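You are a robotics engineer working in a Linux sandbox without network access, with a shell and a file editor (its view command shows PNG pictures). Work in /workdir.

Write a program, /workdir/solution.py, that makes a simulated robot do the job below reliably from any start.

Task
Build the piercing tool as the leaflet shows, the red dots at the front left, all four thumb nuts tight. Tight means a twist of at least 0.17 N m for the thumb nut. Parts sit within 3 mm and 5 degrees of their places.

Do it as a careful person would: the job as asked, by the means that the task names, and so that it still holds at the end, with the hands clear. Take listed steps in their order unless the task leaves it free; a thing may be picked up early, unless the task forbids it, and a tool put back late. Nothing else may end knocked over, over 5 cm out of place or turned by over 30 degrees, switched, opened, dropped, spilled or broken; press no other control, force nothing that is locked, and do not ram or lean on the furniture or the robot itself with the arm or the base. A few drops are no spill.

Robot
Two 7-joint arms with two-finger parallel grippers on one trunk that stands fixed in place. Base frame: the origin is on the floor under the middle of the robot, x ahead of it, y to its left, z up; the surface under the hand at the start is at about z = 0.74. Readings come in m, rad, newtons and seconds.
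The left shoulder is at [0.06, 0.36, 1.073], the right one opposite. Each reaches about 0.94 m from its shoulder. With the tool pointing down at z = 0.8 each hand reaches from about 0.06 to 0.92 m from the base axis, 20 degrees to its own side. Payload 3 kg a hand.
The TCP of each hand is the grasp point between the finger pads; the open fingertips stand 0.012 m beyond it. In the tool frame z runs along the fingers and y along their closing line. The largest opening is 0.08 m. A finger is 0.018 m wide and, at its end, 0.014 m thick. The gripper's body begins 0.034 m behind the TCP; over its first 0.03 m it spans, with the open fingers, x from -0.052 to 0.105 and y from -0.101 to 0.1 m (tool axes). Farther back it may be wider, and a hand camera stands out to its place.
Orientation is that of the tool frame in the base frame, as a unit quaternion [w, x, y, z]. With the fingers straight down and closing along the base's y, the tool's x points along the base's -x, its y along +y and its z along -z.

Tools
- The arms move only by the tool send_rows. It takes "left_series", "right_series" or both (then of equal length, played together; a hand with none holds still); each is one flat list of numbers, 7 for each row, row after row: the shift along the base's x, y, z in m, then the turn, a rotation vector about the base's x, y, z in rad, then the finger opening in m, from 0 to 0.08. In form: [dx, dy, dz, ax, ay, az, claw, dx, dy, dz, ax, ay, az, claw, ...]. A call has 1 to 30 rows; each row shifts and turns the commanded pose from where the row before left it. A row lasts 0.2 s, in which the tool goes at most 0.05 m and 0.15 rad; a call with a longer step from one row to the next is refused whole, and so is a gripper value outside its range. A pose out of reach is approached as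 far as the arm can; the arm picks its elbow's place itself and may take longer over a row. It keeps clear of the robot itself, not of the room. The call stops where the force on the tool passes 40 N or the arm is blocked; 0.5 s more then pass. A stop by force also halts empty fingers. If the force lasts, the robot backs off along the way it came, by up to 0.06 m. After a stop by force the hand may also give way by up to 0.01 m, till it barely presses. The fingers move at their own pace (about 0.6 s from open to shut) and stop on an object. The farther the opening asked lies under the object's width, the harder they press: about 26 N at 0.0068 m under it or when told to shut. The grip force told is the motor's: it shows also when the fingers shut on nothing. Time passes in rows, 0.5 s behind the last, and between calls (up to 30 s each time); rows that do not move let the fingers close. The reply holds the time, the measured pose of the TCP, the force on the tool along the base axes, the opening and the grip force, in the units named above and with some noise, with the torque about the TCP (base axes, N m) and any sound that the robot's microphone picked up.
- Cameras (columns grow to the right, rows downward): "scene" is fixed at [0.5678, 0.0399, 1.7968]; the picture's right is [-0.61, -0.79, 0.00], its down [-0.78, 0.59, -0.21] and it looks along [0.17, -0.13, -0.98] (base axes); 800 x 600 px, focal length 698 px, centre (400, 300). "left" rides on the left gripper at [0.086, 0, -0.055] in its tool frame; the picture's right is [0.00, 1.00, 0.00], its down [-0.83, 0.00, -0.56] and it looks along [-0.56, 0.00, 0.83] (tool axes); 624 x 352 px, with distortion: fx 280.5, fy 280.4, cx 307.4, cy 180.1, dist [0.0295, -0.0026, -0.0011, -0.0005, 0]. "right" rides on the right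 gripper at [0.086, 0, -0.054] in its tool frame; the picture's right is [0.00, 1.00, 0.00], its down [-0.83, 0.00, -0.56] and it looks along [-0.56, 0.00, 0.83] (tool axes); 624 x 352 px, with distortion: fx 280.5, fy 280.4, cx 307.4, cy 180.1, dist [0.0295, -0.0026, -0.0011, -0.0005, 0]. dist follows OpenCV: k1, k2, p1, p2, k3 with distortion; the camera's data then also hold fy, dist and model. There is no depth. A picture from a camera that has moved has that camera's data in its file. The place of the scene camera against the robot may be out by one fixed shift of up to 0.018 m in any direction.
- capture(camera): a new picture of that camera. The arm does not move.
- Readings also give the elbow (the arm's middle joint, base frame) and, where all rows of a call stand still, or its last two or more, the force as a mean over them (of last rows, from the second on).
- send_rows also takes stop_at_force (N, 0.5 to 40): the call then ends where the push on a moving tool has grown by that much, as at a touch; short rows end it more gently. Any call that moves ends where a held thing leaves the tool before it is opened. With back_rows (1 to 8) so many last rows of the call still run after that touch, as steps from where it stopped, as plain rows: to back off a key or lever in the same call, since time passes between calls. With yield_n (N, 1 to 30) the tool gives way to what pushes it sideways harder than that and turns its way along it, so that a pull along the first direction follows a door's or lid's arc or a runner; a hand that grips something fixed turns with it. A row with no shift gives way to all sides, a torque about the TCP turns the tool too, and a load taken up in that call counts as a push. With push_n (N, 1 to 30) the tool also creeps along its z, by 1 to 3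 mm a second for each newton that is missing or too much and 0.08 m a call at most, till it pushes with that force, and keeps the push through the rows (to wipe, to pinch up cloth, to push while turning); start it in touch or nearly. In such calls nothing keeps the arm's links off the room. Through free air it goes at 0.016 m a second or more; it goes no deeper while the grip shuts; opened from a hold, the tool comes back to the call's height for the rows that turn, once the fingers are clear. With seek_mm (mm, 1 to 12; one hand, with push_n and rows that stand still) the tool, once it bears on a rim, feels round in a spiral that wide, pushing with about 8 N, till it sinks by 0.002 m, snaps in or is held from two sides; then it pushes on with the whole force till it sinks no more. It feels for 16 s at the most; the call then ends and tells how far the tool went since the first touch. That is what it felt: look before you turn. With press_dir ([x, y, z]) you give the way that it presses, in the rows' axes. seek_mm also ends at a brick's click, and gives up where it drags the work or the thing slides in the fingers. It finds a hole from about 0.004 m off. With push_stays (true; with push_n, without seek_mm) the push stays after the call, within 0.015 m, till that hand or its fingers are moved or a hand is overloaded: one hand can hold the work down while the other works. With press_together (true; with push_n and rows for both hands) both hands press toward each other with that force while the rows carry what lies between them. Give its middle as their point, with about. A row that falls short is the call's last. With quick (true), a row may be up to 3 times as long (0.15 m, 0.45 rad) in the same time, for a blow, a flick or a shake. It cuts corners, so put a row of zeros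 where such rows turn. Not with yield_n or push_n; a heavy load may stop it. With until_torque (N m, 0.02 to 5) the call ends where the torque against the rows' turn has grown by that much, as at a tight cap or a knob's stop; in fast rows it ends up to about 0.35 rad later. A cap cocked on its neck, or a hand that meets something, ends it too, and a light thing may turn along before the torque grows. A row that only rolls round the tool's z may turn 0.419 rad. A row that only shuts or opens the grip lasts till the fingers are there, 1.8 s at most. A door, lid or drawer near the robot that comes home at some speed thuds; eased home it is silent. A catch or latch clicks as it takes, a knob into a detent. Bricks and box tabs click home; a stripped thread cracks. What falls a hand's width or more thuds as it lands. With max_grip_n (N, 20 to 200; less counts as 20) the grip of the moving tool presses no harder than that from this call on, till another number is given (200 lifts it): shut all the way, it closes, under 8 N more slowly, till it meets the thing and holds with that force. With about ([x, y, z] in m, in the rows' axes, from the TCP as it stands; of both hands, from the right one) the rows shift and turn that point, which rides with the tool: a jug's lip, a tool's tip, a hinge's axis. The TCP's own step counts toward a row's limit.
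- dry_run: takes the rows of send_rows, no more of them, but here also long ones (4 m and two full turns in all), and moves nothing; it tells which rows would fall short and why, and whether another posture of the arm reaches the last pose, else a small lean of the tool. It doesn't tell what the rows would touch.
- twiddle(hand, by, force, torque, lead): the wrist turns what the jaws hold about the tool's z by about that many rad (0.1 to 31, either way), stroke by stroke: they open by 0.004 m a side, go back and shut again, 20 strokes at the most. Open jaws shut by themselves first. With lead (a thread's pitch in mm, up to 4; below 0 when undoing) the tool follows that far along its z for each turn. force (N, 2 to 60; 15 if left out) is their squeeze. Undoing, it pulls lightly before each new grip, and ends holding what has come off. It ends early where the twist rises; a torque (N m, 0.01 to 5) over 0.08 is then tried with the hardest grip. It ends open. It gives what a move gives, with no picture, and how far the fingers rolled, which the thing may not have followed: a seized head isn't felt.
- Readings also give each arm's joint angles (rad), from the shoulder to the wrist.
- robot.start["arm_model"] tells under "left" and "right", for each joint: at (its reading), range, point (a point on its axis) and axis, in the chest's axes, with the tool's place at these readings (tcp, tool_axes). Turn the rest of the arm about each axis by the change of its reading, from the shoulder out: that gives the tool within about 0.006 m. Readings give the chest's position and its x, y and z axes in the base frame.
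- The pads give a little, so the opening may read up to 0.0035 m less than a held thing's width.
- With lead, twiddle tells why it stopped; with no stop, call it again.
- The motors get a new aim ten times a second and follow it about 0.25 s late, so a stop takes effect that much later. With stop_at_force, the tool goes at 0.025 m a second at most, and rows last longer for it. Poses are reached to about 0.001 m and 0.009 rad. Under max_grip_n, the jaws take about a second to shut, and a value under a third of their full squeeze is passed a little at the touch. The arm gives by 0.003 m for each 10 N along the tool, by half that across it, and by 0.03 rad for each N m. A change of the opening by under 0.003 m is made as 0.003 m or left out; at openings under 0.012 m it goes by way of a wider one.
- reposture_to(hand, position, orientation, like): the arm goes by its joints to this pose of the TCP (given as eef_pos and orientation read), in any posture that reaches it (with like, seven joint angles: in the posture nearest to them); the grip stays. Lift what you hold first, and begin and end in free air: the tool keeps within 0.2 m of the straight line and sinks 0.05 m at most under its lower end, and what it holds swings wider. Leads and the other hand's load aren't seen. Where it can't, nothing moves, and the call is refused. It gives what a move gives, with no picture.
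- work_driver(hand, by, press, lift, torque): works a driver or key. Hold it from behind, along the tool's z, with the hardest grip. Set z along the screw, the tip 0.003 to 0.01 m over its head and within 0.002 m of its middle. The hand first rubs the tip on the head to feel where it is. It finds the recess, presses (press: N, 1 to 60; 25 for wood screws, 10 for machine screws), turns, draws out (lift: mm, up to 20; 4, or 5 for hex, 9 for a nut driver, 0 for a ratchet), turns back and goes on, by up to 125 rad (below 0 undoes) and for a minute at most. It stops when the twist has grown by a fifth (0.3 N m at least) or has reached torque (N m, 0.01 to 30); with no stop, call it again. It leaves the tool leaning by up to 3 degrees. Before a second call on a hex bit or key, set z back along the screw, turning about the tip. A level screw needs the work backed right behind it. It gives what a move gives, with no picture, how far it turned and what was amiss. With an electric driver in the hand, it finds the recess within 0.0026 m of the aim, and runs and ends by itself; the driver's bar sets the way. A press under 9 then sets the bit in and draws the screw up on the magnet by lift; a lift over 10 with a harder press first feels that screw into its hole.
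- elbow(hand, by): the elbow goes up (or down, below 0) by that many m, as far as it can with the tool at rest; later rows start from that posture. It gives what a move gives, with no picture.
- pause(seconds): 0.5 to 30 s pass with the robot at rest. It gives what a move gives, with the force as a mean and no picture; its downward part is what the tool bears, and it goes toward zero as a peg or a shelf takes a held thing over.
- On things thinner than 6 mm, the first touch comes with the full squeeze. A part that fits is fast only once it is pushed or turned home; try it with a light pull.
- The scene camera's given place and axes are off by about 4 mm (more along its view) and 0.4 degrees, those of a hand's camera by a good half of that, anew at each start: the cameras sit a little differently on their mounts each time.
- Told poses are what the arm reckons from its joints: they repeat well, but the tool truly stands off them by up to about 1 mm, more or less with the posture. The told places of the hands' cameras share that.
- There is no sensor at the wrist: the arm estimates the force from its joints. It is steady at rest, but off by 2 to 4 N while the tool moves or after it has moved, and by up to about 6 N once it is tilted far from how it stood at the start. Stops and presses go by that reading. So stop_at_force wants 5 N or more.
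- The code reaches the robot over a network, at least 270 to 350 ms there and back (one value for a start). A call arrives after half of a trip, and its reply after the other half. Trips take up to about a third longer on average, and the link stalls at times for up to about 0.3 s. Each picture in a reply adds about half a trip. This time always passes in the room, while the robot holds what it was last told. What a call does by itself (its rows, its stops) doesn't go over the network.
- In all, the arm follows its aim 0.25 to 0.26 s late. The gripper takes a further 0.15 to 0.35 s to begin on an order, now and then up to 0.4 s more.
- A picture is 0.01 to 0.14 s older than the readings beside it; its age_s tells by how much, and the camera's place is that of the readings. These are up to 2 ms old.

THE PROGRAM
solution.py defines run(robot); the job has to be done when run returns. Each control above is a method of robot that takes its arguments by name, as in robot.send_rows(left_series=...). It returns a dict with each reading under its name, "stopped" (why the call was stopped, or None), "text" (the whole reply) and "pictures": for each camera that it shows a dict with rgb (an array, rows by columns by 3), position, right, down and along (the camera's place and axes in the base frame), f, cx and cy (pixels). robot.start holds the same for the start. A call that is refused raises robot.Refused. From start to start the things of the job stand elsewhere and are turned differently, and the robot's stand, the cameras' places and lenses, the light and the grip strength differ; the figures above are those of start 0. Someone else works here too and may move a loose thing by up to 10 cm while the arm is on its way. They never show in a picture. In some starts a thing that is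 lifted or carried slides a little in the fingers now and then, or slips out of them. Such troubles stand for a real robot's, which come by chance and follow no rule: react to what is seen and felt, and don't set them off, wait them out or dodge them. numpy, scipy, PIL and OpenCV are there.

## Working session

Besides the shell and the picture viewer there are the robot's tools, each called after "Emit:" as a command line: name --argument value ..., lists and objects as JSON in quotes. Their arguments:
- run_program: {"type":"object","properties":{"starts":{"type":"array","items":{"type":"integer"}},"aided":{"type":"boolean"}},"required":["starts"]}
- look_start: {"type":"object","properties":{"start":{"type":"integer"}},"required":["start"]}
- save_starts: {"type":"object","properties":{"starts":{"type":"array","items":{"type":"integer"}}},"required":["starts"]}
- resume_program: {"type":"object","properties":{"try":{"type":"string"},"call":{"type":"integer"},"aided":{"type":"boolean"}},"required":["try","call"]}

Start 0 reads:
time_s: 0.0
left_eef_pos: [0.5725, 0.2238, 1.0004]
left_orientation: [0.0, 0.0, 1.0, 0.0]
left_wrist_force: [0.0, 0.0, 0.0]
left_ft_torque: [0.0, 0.0, 0.0]
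left_gripper_width: 0.0799
left_grip_force: 0.0
left_joint angles: [0.152, 0.031, 0.108, 2.224, -0.005, 0.887, 0.262]
left_elbow: [0.1498, 0.3372, 1.3862]
right_eef_pos: [0.5325, -0.19, 1.086]
right_orientation: [0.0, 0.001, 1.0, 0.0]
right_wrist_force: [0.0, 0.0, 0.0]
right_ft_torque: [0.0, 0.0, 0.0]
right_gripper_width: 0.0799
right_grip_force: 0.0
right_joint angles: [0.248, -0.145, 0.094, 2.197, 0.016, 1.091, 0.333]
right_elbow: [0.0921, -0.344, 1.3981]
chest position: [0.0001, 0.0, 1.073]
chest axes: [[1.0, -0.0004, 0.0], [0.0004, 1.0, 0.0], [0.0, 0.0, 1.0]]
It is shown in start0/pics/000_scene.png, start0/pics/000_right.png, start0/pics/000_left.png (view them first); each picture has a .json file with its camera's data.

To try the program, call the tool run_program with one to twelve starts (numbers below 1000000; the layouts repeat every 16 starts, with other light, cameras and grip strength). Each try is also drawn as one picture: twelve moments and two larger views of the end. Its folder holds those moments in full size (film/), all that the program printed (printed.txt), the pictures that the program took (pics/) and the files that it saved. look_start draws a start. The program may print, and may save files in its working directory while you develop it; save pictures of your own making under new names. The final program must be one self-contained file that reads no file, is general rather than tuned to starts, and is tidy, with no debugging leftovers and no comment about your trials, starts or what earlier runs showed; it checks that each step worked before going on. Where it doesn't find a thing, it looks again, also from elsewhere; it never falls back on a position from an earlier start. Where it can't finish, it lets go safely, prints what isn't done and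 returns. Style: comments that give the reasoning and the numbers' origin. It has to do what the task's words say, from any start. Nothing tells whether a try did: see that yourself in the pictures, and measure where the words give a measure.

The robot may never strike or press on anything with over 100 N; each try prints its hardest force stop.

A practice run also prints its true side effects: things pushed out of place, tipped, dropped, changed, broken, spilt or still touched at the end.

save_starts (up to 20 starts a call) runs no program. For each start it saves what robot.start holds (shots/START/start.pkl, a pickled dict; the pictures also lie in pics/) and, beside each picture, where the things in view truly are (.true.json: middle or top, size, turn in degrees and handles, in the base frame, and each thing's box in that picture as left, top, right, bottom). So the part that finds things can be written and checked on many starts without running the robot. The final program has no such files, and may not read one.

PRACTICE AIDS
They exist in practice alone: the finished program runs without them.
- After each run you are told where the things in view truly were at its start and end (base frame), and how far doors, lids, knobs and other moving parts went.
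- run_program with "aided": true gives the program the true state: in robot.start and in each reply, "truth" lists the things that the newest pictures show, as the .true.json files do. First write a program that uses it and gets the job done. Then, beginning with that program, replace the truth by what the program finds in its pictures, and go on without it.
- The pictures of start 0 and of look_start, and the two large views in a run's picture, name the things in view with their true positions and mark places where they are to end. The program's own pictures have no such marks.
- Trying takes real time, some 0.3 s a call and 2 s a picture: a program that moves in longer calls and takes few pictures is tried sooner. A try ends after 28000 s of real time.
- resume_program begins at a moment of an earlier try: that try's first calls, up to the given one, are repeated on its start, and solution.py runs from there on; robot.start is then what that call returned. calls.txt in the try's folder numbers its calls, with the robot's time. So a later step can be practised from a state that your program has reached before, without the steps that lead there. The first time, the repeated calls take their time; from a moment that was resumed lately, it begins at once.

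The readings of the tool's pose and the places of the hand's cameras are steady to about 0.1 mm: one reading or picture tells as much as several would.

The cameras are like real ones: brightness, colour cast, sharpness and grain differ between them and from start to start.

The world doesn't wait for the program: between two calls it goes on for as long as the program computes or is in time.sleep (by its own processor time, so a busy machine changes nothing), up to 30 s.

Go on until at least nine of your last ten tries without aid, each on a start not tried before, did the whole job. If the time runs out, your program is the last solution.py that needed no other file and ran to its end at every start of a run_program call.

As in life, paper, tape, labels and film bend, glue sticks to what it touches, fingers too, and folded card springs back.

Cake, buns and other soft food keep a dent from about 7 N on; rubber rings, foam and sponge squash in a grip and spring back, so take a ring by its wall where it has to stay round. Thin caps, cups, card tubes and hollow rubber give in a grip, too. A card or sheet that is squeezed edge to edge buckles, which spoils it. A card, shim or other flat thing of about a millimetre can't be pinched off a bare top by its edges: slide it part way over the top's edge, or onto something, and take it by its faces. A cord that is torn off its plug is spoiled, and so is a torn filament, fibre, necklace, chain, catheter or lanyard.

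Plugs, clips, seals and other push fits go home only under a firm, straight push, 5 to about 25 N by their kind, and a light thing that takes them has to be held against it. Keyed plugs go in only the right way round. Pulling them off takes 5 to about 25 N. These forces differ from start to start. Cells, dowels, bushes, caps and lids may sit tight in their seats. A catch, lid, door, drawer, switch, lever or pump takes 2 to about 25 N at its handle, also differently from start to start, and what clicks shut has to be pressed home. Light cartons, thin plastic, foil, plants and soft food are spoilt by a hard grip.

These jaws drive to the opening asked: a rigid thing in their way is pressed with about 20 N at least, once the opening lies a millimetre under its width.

```bash
cd /workdir; ls -laR . | head -50; cat start0/pics/*.json; nproc; free -g; python3 -c "import cv2, numpy, scipy; print(cv2.__version__, numpy.__version__, scipy.__version__)"
```

```text
.:
total 16
drwxr-xr-x  4 agent agent 4096 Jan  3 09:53 .
drwxr-xr-x 22 root  root  4096 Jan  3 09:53 ..
drwxr-xr-x  2 agent agent 4096 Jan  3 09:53 pics
drwxr-xr-x  3 agent agent 4096 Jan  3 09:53 start0

./pics:
total 8
drwxr-xr-x 2 agent agent 4096 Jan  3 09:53 .
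drwxr-xr-x 4 agent agent 4096 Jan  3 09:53 ..

./start0:
total 12
drwxr-xr-x 3 agent agent 4096 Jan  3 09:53 .
drwxr-xr-x 4 agent agent 4096 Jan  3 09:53 ..
drwxr-xr-x 2 agent agent 4096 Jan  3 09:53 pics

./start0/pics:
total 1344
drwxr-xr-x 2 agent agent   4096 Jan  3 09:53 .
drwxr-xr-x 3 agent agent   4096 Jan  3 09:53 ..
-rw-r--r-- 1 agent agent    276 Jan  1  1970 000_left.json
-rw-r--r-- 1 agent agent 321857 Jan  1  1970 000_left.png
-rw-r--r-- 1 agent agent    274 Jan  1  1970 000_right.json
-rw-r--r-- 1 agent agent 338302 Jan  1  1970 000_right.png
-rw-r--r-- 1 agent agent    198 Jan  1  1970 000_scene.json
-rw-r--r-- 1 agent agent 691286 Jan  1  1970 000_scene.png
{"position": [0.488, 0.2245, 1.0548], "right": [0.0026, 1.0, -0.0004], "down": [0.8265, -0.0018, 0.5629], "along": [0.5629, -0.0017, -0.8265], "f": 280.5, "cx": 307.4, "cy": 180.1, "fy": 280.4, "dist": [0.0295, -0.0026, -0.0011, -0.0005, 0], "model": "radial", "age_s": 0.078}{"position": [0.447, -0.19, 1.1411], "right": [0.0026, 1.0, -0.0007], "down": [0.8262, -0.0018, 0.5634], "along": [0.5633, -0.002, -0.8262], "f": 280.5, "cx": 307.4, "cy": 180.1, "fy": 280.4, "dist": [0.0295, -0.0026, -0.0011, -0.0005, 0], "model": "radial", "age_s": 0.075}{"position": [0.5678, 0.0399, 1.7968], "right": [-0.608, -0.7939, 0.0], "down": [-0.7758, 0.5942, -0.2124], "along": [0.1687, -0.1292, -0.9772], "f": 697.8, "cx": 400.0, "cy": 300.0, "age_s": 0.094}2
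               total        used        free      shared  buff/cache   available
Mem:               3           0           3           0           0           3
Swap:              0           0           0
4.12.0 2.3.5 1.16.1
```

View /workdir/start0/pics/000_scene.png

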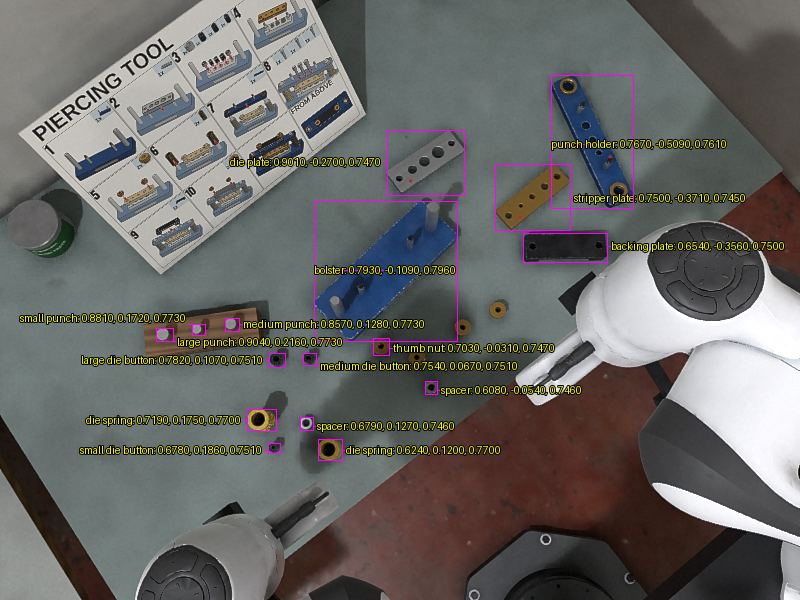

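View /workdir/start0/pics/000_right.png

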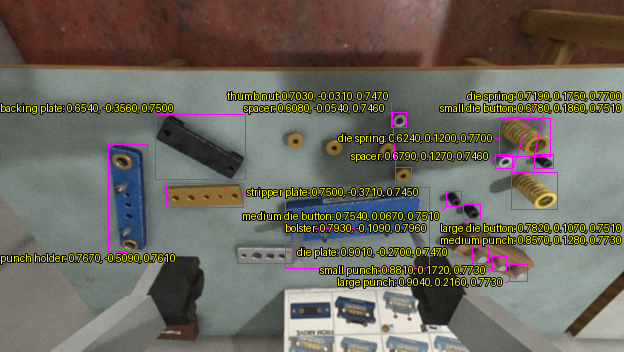

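View /workdir/start0/pics/000_left.png

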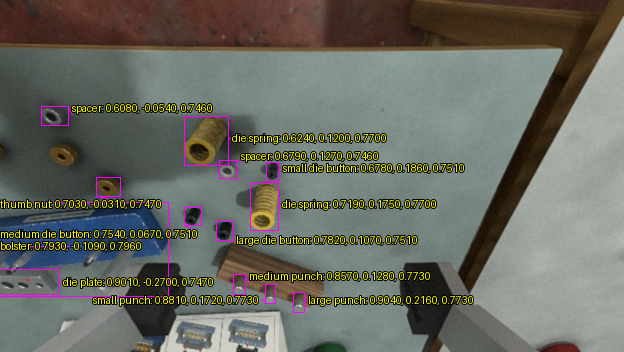

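Emit:
save_starts --starts '[0,1,2,3,4,5,6,7,8,9,10,11,12,13,14,15]'

```text
shots/0: start.pkl, pics/000_scene.true.json, pics/000_right.true.json, pics/000_left.true.json
shots/1: start.pkl, pics/000_scene.true.json, pics/000_right.true.json, pics/000_left.true.json
shots/2: start.pkl, pics/000_scene.true.json, pics/000_right.true.json, pics/000_left.true.json
shots/3: start.pkl, pics/000_scene.true.json, pics/000_right.true.json, pics/000_left.true.json
shots/4: start.pkl, pics/000_scene.true.json, pics/000_right.true.json, pics/000_left.true.json
shots/5: start.pkl, pics/000_scene.true.json, pics/000_right.true.json, pics/000_left.true.json
shots/6: start.pkl, pics/000_scene.true.json, pics/000_right.true.json, pics/000_left.true.json
shots/7: start.pkl, pics/000_scene.true.json, pics/000_right.true.json, pics/000_left.true.json
shots/8: start.pkl, pics/000_scene.true.json, pics/000_right.true.json, pics/000_left.true.json
shots/9: start.pkl, pics/000_scene.true.json, pics/000_right.true.json, pics/000_left.true.json
shots/10: start.pkl, pics/000_scene.true.json, pics/000_right.true.json, pics/000_left.true.json
shots/11: start.pkl, pics/000_scene.true.json, pics/000_right.true.json, pics/000_left.true.json
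shots/12: start.pkl, pics/000_scene.true.json, pics/000_right.true.json, pics/000_left.true.json
shots/13: start.pkl, pics/000_scene.true.json, pics/000_right.true.json, pics/000_left.true.json
shots/14: start.pkl, pics/000_scene.true.json, pics/000_right.true.json, pics/000_left.true.json
shots/15: start.pkl, pics/000_scene.true.json, pics/000_right.true.json, pics/000_left.true.json
```

```bash
cd /workdir; ls shots/0 shots/0/pics; cat shots/0/pics/000_scene.true.json; python3 -c "
import pickle
d=pickle.load(open('shots/0/start.pkl','rb'))
for k,v in d.items():
    if k=='pictures':
        for c,p in v.items(): print(c,{a:(b if a!='rgb' else b.shape) for a,b in p.items()})
    else: print(k,repr(v))
"
```

```text
shots/0:
pics
start.pkl

shots/0/pics:
000_left.json
000_left.png
000_left.true.json
000_right.json
000_right.png
000_right.true.json
000_scene.json
000_scene.png
000_scene.true.json
{"time_s": 0.0, "things": [{"name": "bolster", "centre": [0.793, -0.109, 0.796], "size": [0.236, 0.084, 0.112], "yaw": -82.0, "tilt": 0, "foot_top_z": [0.74, 0.852], "box": [314, 201, 457, 341]}, {"name": "die plate", "centre": [0.901, -0.27, 0.747], "size": [0.126, 0.044, 0.014], "yaw": -92.0, "tilt": 0, "foot_top_z": [0.74, 0.754], "box": [387, 130, 464, 195]}, {"name": "small die button", "centre": [0.678, 0.186, 0.751], "size": [0.014, 0.014, 0.022], "yaw": -86.0, "tilt": 0, "foot_top_z": [0.74, 0.762], "box": [268, 443, 280, 453]}, {"name": "small punch", "centre": [0.881, 0.172, 0.773], "size": [0.014, 0.014, 0.055], "yaw": -118.0, "tilt": 0, "foot_top_z": [0.746, 0.801], "box": [192, 324, 205, 335]}, {"name": "medium die button", "centre": [0.754, 0.067, 0.751], "size": [0.016, 0.016, 0.022], "yaw": -124.0, "tilt": 0, "foot_top_z": [0.74, 0.762], "box": [303, 353, 316,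 365]}, {"name": "medium punch", "centre": [0.857, 0.128, 0.773], "size": [0.016, 0.016, 0.055], "yaw": -118.0, "tilt": 0, "foot_top_z": [0.746, 0.801], "box": [225, 318, 239, 331]}, {"name": "large die button", "centre": [0.782, 0.107, 0.751], "size": [0.02, 0.02, 0.022], "yaw": -69.0, "tilt": 0, "foot_top_z": [0.74, 0.762], "box": [269, 353, 285, 367]}, {"name": "large punch", "centre": [0.904, 0.216, 0.773], "size": [0.018, 0.018, 0.055], "yaw": -118.0, "tilt": 0, "foot_top_z": [0.746, 0.801], "box": [156, 328, 173, 341]}, {"name": "spacer", "centre": [0.608, -0.054, 0.746], "size": [0.019, 0.019, 0.012], "yaw": -90.0, "tilt": 0, "foot_top_z": [0.74, 0.752], "box": [425, 381, 437, 394]}, {"name": "spacer", "centre": [0.679, 0.127, 0.746], "size": [0.019, 0.019, 0.012], "yaw": -55.0, "tilt": 0, "foot_top_z": [0.74, 0.752], "box": [300, 417, 313, 430]}, {"name": "stripper plate", "centre": [0.75, -0.371, 0.745], "size": [0.126, 0.04, 0.01], "yaw": -88.0, "tilt": 0, "foot_top_z": [0.74, 0.75], "box": [495, 164, 570, 230]}, {"name": "die spring", "centre": [0.624, 0.12, 0.77], "size": [0.03, 0.03, 0.061], "yaw": -118.0, "tilt": 0, "foot_top_z": [0.74, 0.801], "box": [318, 439, 342, 460]}, {"name": "die spring", "centre": [0.719, 0.175, 0.77], "size": [0.03, 0.03, 0.061], "yaw": -81.0, "tilt": 0, "foot_top_z": [0.74, 0.801], "box": [247, 409, 276, 431]}, {"name": "punch holder", "centre": [0.767, -0.509, 0.761], "size": [0.232, 0.044, 0.042], "yaw": -16.0, "tilt": 0, "foot_top_z": [0.74, 0.782], "box": [551, 75, 633, 208]}, {"name": "backing plate", "centre": [0.654, -0.356, 0.75], "size": [0.126, 0.04, 0.019], "yaw": -126.0, "tilt": 0, "foot_top_z": [0.74, 0.759], "box": [523, 233, 607, 262]}, {"name": "thumb nut", "centre": [0.703, -0.031, 0.747], "size": [0.025, 0.025,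 0.015], "yaw": -60.0, "tilt": 0, "foot_top_z": [0.74, 0.755], "box": [373, 338, 389, 355]}]}stopped None
text 'time_s: 0.0\nleft_eef_pos: [0.5725, 0.2238, 1.0004]\nleft_orientation: [0.0, 0.0, 1.0, 0.0]\nleft_wrist_force: [0.0, 0.0, 0.0]\nleft_ft_torque: [0.0, 0.0, 0.0]\nleft_gripper_width: 0.0799\nleft_grip_force: 0.0\nleft_joint angles: [0.152, 0.031, 0.108, 2.224, -0.005, 0.887, 0.262]\nleft_elbow: [0.1498, 0.3372, 1.3862]\nright_eef_pos: [0.5325, -0.19, 1.086]\nright_orientation: [0.0, 0.001, 1.0, 0.0]\nright_wrist_force: [0.0, 0.0, 0.0]\nright_ft_torque: [0.0, 0.0, 0.0]\nright_gripper_width: 0.0799\nright_grip_force: 0.0\nright_joint angles: [0.248, -0.145, 0.094, 2.197, 0.016, 1.091, 0.333]\nright_elbow: [0.0921, -0.344, 1.3981]\nchest position: [0.0001, 0.0, 1.073]\nchest axes: [[1.0, -0.0004, 0.0], [0.0004, 1.0, 0.0], [0.0, 0.0, 1.0]]'
time_s 0.0
left_eef_pos [0.5725, 0.2238, 1.0004]
left_orientation [0.0, 0.0, 1.0, 0.0]
left_wrist_force [0.0, 0.0, 0.0]
left_ft_torque [0.0, 0.0, 0.0]
left_gripper_width 0.0799
left_grip_force 0.0
left_joint angles [0.152, 0.031, 0.108, 2.224, -0.005, 0.887, 0.262]
left_elbow [0.1498, 0.3372, 1.3862]
right_eef_pos [0.5325, -0.19, 1.086]
right_orientation [0.0, 0.001, 1.0, 0.0]
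right_wrist_force [0.0, 0.0, 0.0]
right_ft_torque [0.0, 0.0, 0.0]
right_gripper_width 0.0799
right_grip_force 0.0
right_joint angles [0.248, -0.145, 0.094, 2.197, 0.016, 1.091, 0.333]
right_elbow [0.0921, -0.344, 1.3981]
chest position [0.0001, 0.0, 1.073]
chest axes [[1.0, -0.0004, 0.0], [0.0004, 1.0, 0.0], [0.0, 0.0, 1.0]]
scene {'position': array([0.5678, 0.0399, 1.7968]), 'right': array([-0.608 , -0.7939,  0.    ]), 'down': array([-0.7758,  0.5942, -0.2124]), 'along': array([ 0.1687, -0.1292, -0.9772]), 'f': 697.8, 'cx': 400.0, 'cy': 300.0, 'age_s': 0.094, 'rgb': (600, 800, 3)}
right {'position': array([ 0.447 , -0.19  ,  1.1411]), 'right': array([ 2.6e-03,  1.0e+00, -7.0e-04]), 'down': array([ 0.8262, -0.0018,  0.5634]), 'along': array([ 0.5633, -0.002 , -0.8262]), 'f': 280.5, 'cx': 307.4, 'cy': 180.1, 'fy': 280.4, 'dist': array([ 0.0295, -0.0026, -0.0011, -0.0005,  0.    ]), 'model': 'radial', 'age_s': 0.075, 'rgb': (352, 624, 3)}
left {'position': array([0.488 , 0.2245, 1.0548]), 'right': array([ 2.6e-03,  1.0e+00, -4.0e-04]), 'down': array([ 0.8265, -0.0018,  0.5629]), 'along': array([ 0.5629, -0.0017, -0.8265]), 'f': 280.5, 'cx': 307.4, 'cy': 180.1, 'fy': 280.4, 'dist': array([ 0.0295, -0.0026, -0.0011, -0.0005,  0.    ]), 'model': 'radial', 'age_s': 0.078, 'rgb': (352, 624, 3)}
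arm_model {'left': {'at': [0.15237, 0.03159, 0.10769, 2.22355, -0.00471, 0.88715, 0.26267], 'range': [[-2.86234, 2.86234], [-1.72788, 1.72788], [-2.86234, 2.86234], [0.10472, 3.03687], [-2.86234, 2.86234], [-0.57596, 3.12414], [-3.64774, 2.07694]], 'point': [[0.06, 0.36, 0.0], [0.06, 0.36, 0.0], [0.0699, 0.3585, 0.3158], [0.1495, 0.3373, 0.3133], [0.4874, 0.2468, 0.1345], [0.4874, 0.2468, 0.1345], [0.5723, 0.2239, 0.0275]], 'axis': [[0.0, 0.0, -1.0], [0.1518, 0.9884, 0.0], [-0.0312, 0.0048, -0.9995], [0.2571, 0.9664, -0.0034], [-0.7484, 0.2013, 0.632], [0.26, 0.9656, 0.0003], [0.0003, -0.0004, 1.0]], 'slides': [False, False, False, False, False, False, False], 'tcp': [0.5723, 0.224, -0.0725], 'tool_axes': [[-1.0, 0.0005, 0.0003], [0.0005, 1.0, 0.0004], [-0.0003, 0.0004, -1.0]]}, 'right': {'at': [0.24714, -0.14573, 0.09477, 2.19685, 0.01553, 1.08996, 0.33423], 'range': [[-2.86234, 2.86234], [-1.72788, 1.72788], [-2.86234, 2.86234], [0.10472, 3.03687], [-2.86234, 2.86234], [-0.57596, 3.12414], [-3.64774, 2.07694]], 'point': [[0.06, -0.36, 0.0], [0.06, -0.36, 0.0], [0.0155, -0.3712, 0.3127], [0.0924, -0.3438, 0.3246], [0.4497, -0.2186, 0.2201], [0.4497, -0.2186, 0.2201], [0.5328, -0.1898, 0.1131]], 'axis': [[0.0, 0.0, 1.0], [-0.2446, 0.9696, 0.0], [-0.1408, -0.0355, 0.9894], [-0.3342, 0.9424, -0.0137], [0.8377, 0.2904, -0.4626], [-0.3275, 0.9449, 0.0], [-0.0001, 0.0, -1.0]], 'slides': [False, False, False, False, False, False, False], 'tcp': [0.5328, -0.1898, 0.0131], 'tool_axes': [[-1.0, 0.0005, 0.0001], [0.0005, 1.0, 0.0], [-0.0001, 0.0, -1.0]]}}
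```

```bash
cd /workdir; mkdir -p v; python3 -c "
import cv2, numpy as np
for g in range(4):
    ims=[cv2.imread(f'shots/{i}/pics/000_scene.png') for i in range(4*g,4*g+4)]
    cv2.imwrite(f'v/scene{g}.png',np.vstack([np.hstack(ims[:2]),np.hstack(ims[2:])]))
im=cv2.imread('shots/0/pics/000_scene.png')
cv2.imwrite('v/leaf.png',cv2.resize(im[0:290,10:380],None,fx=4,fy=4,interpolation=cv2.INTER_CUBIC))
"
```

```text
(no output)
```

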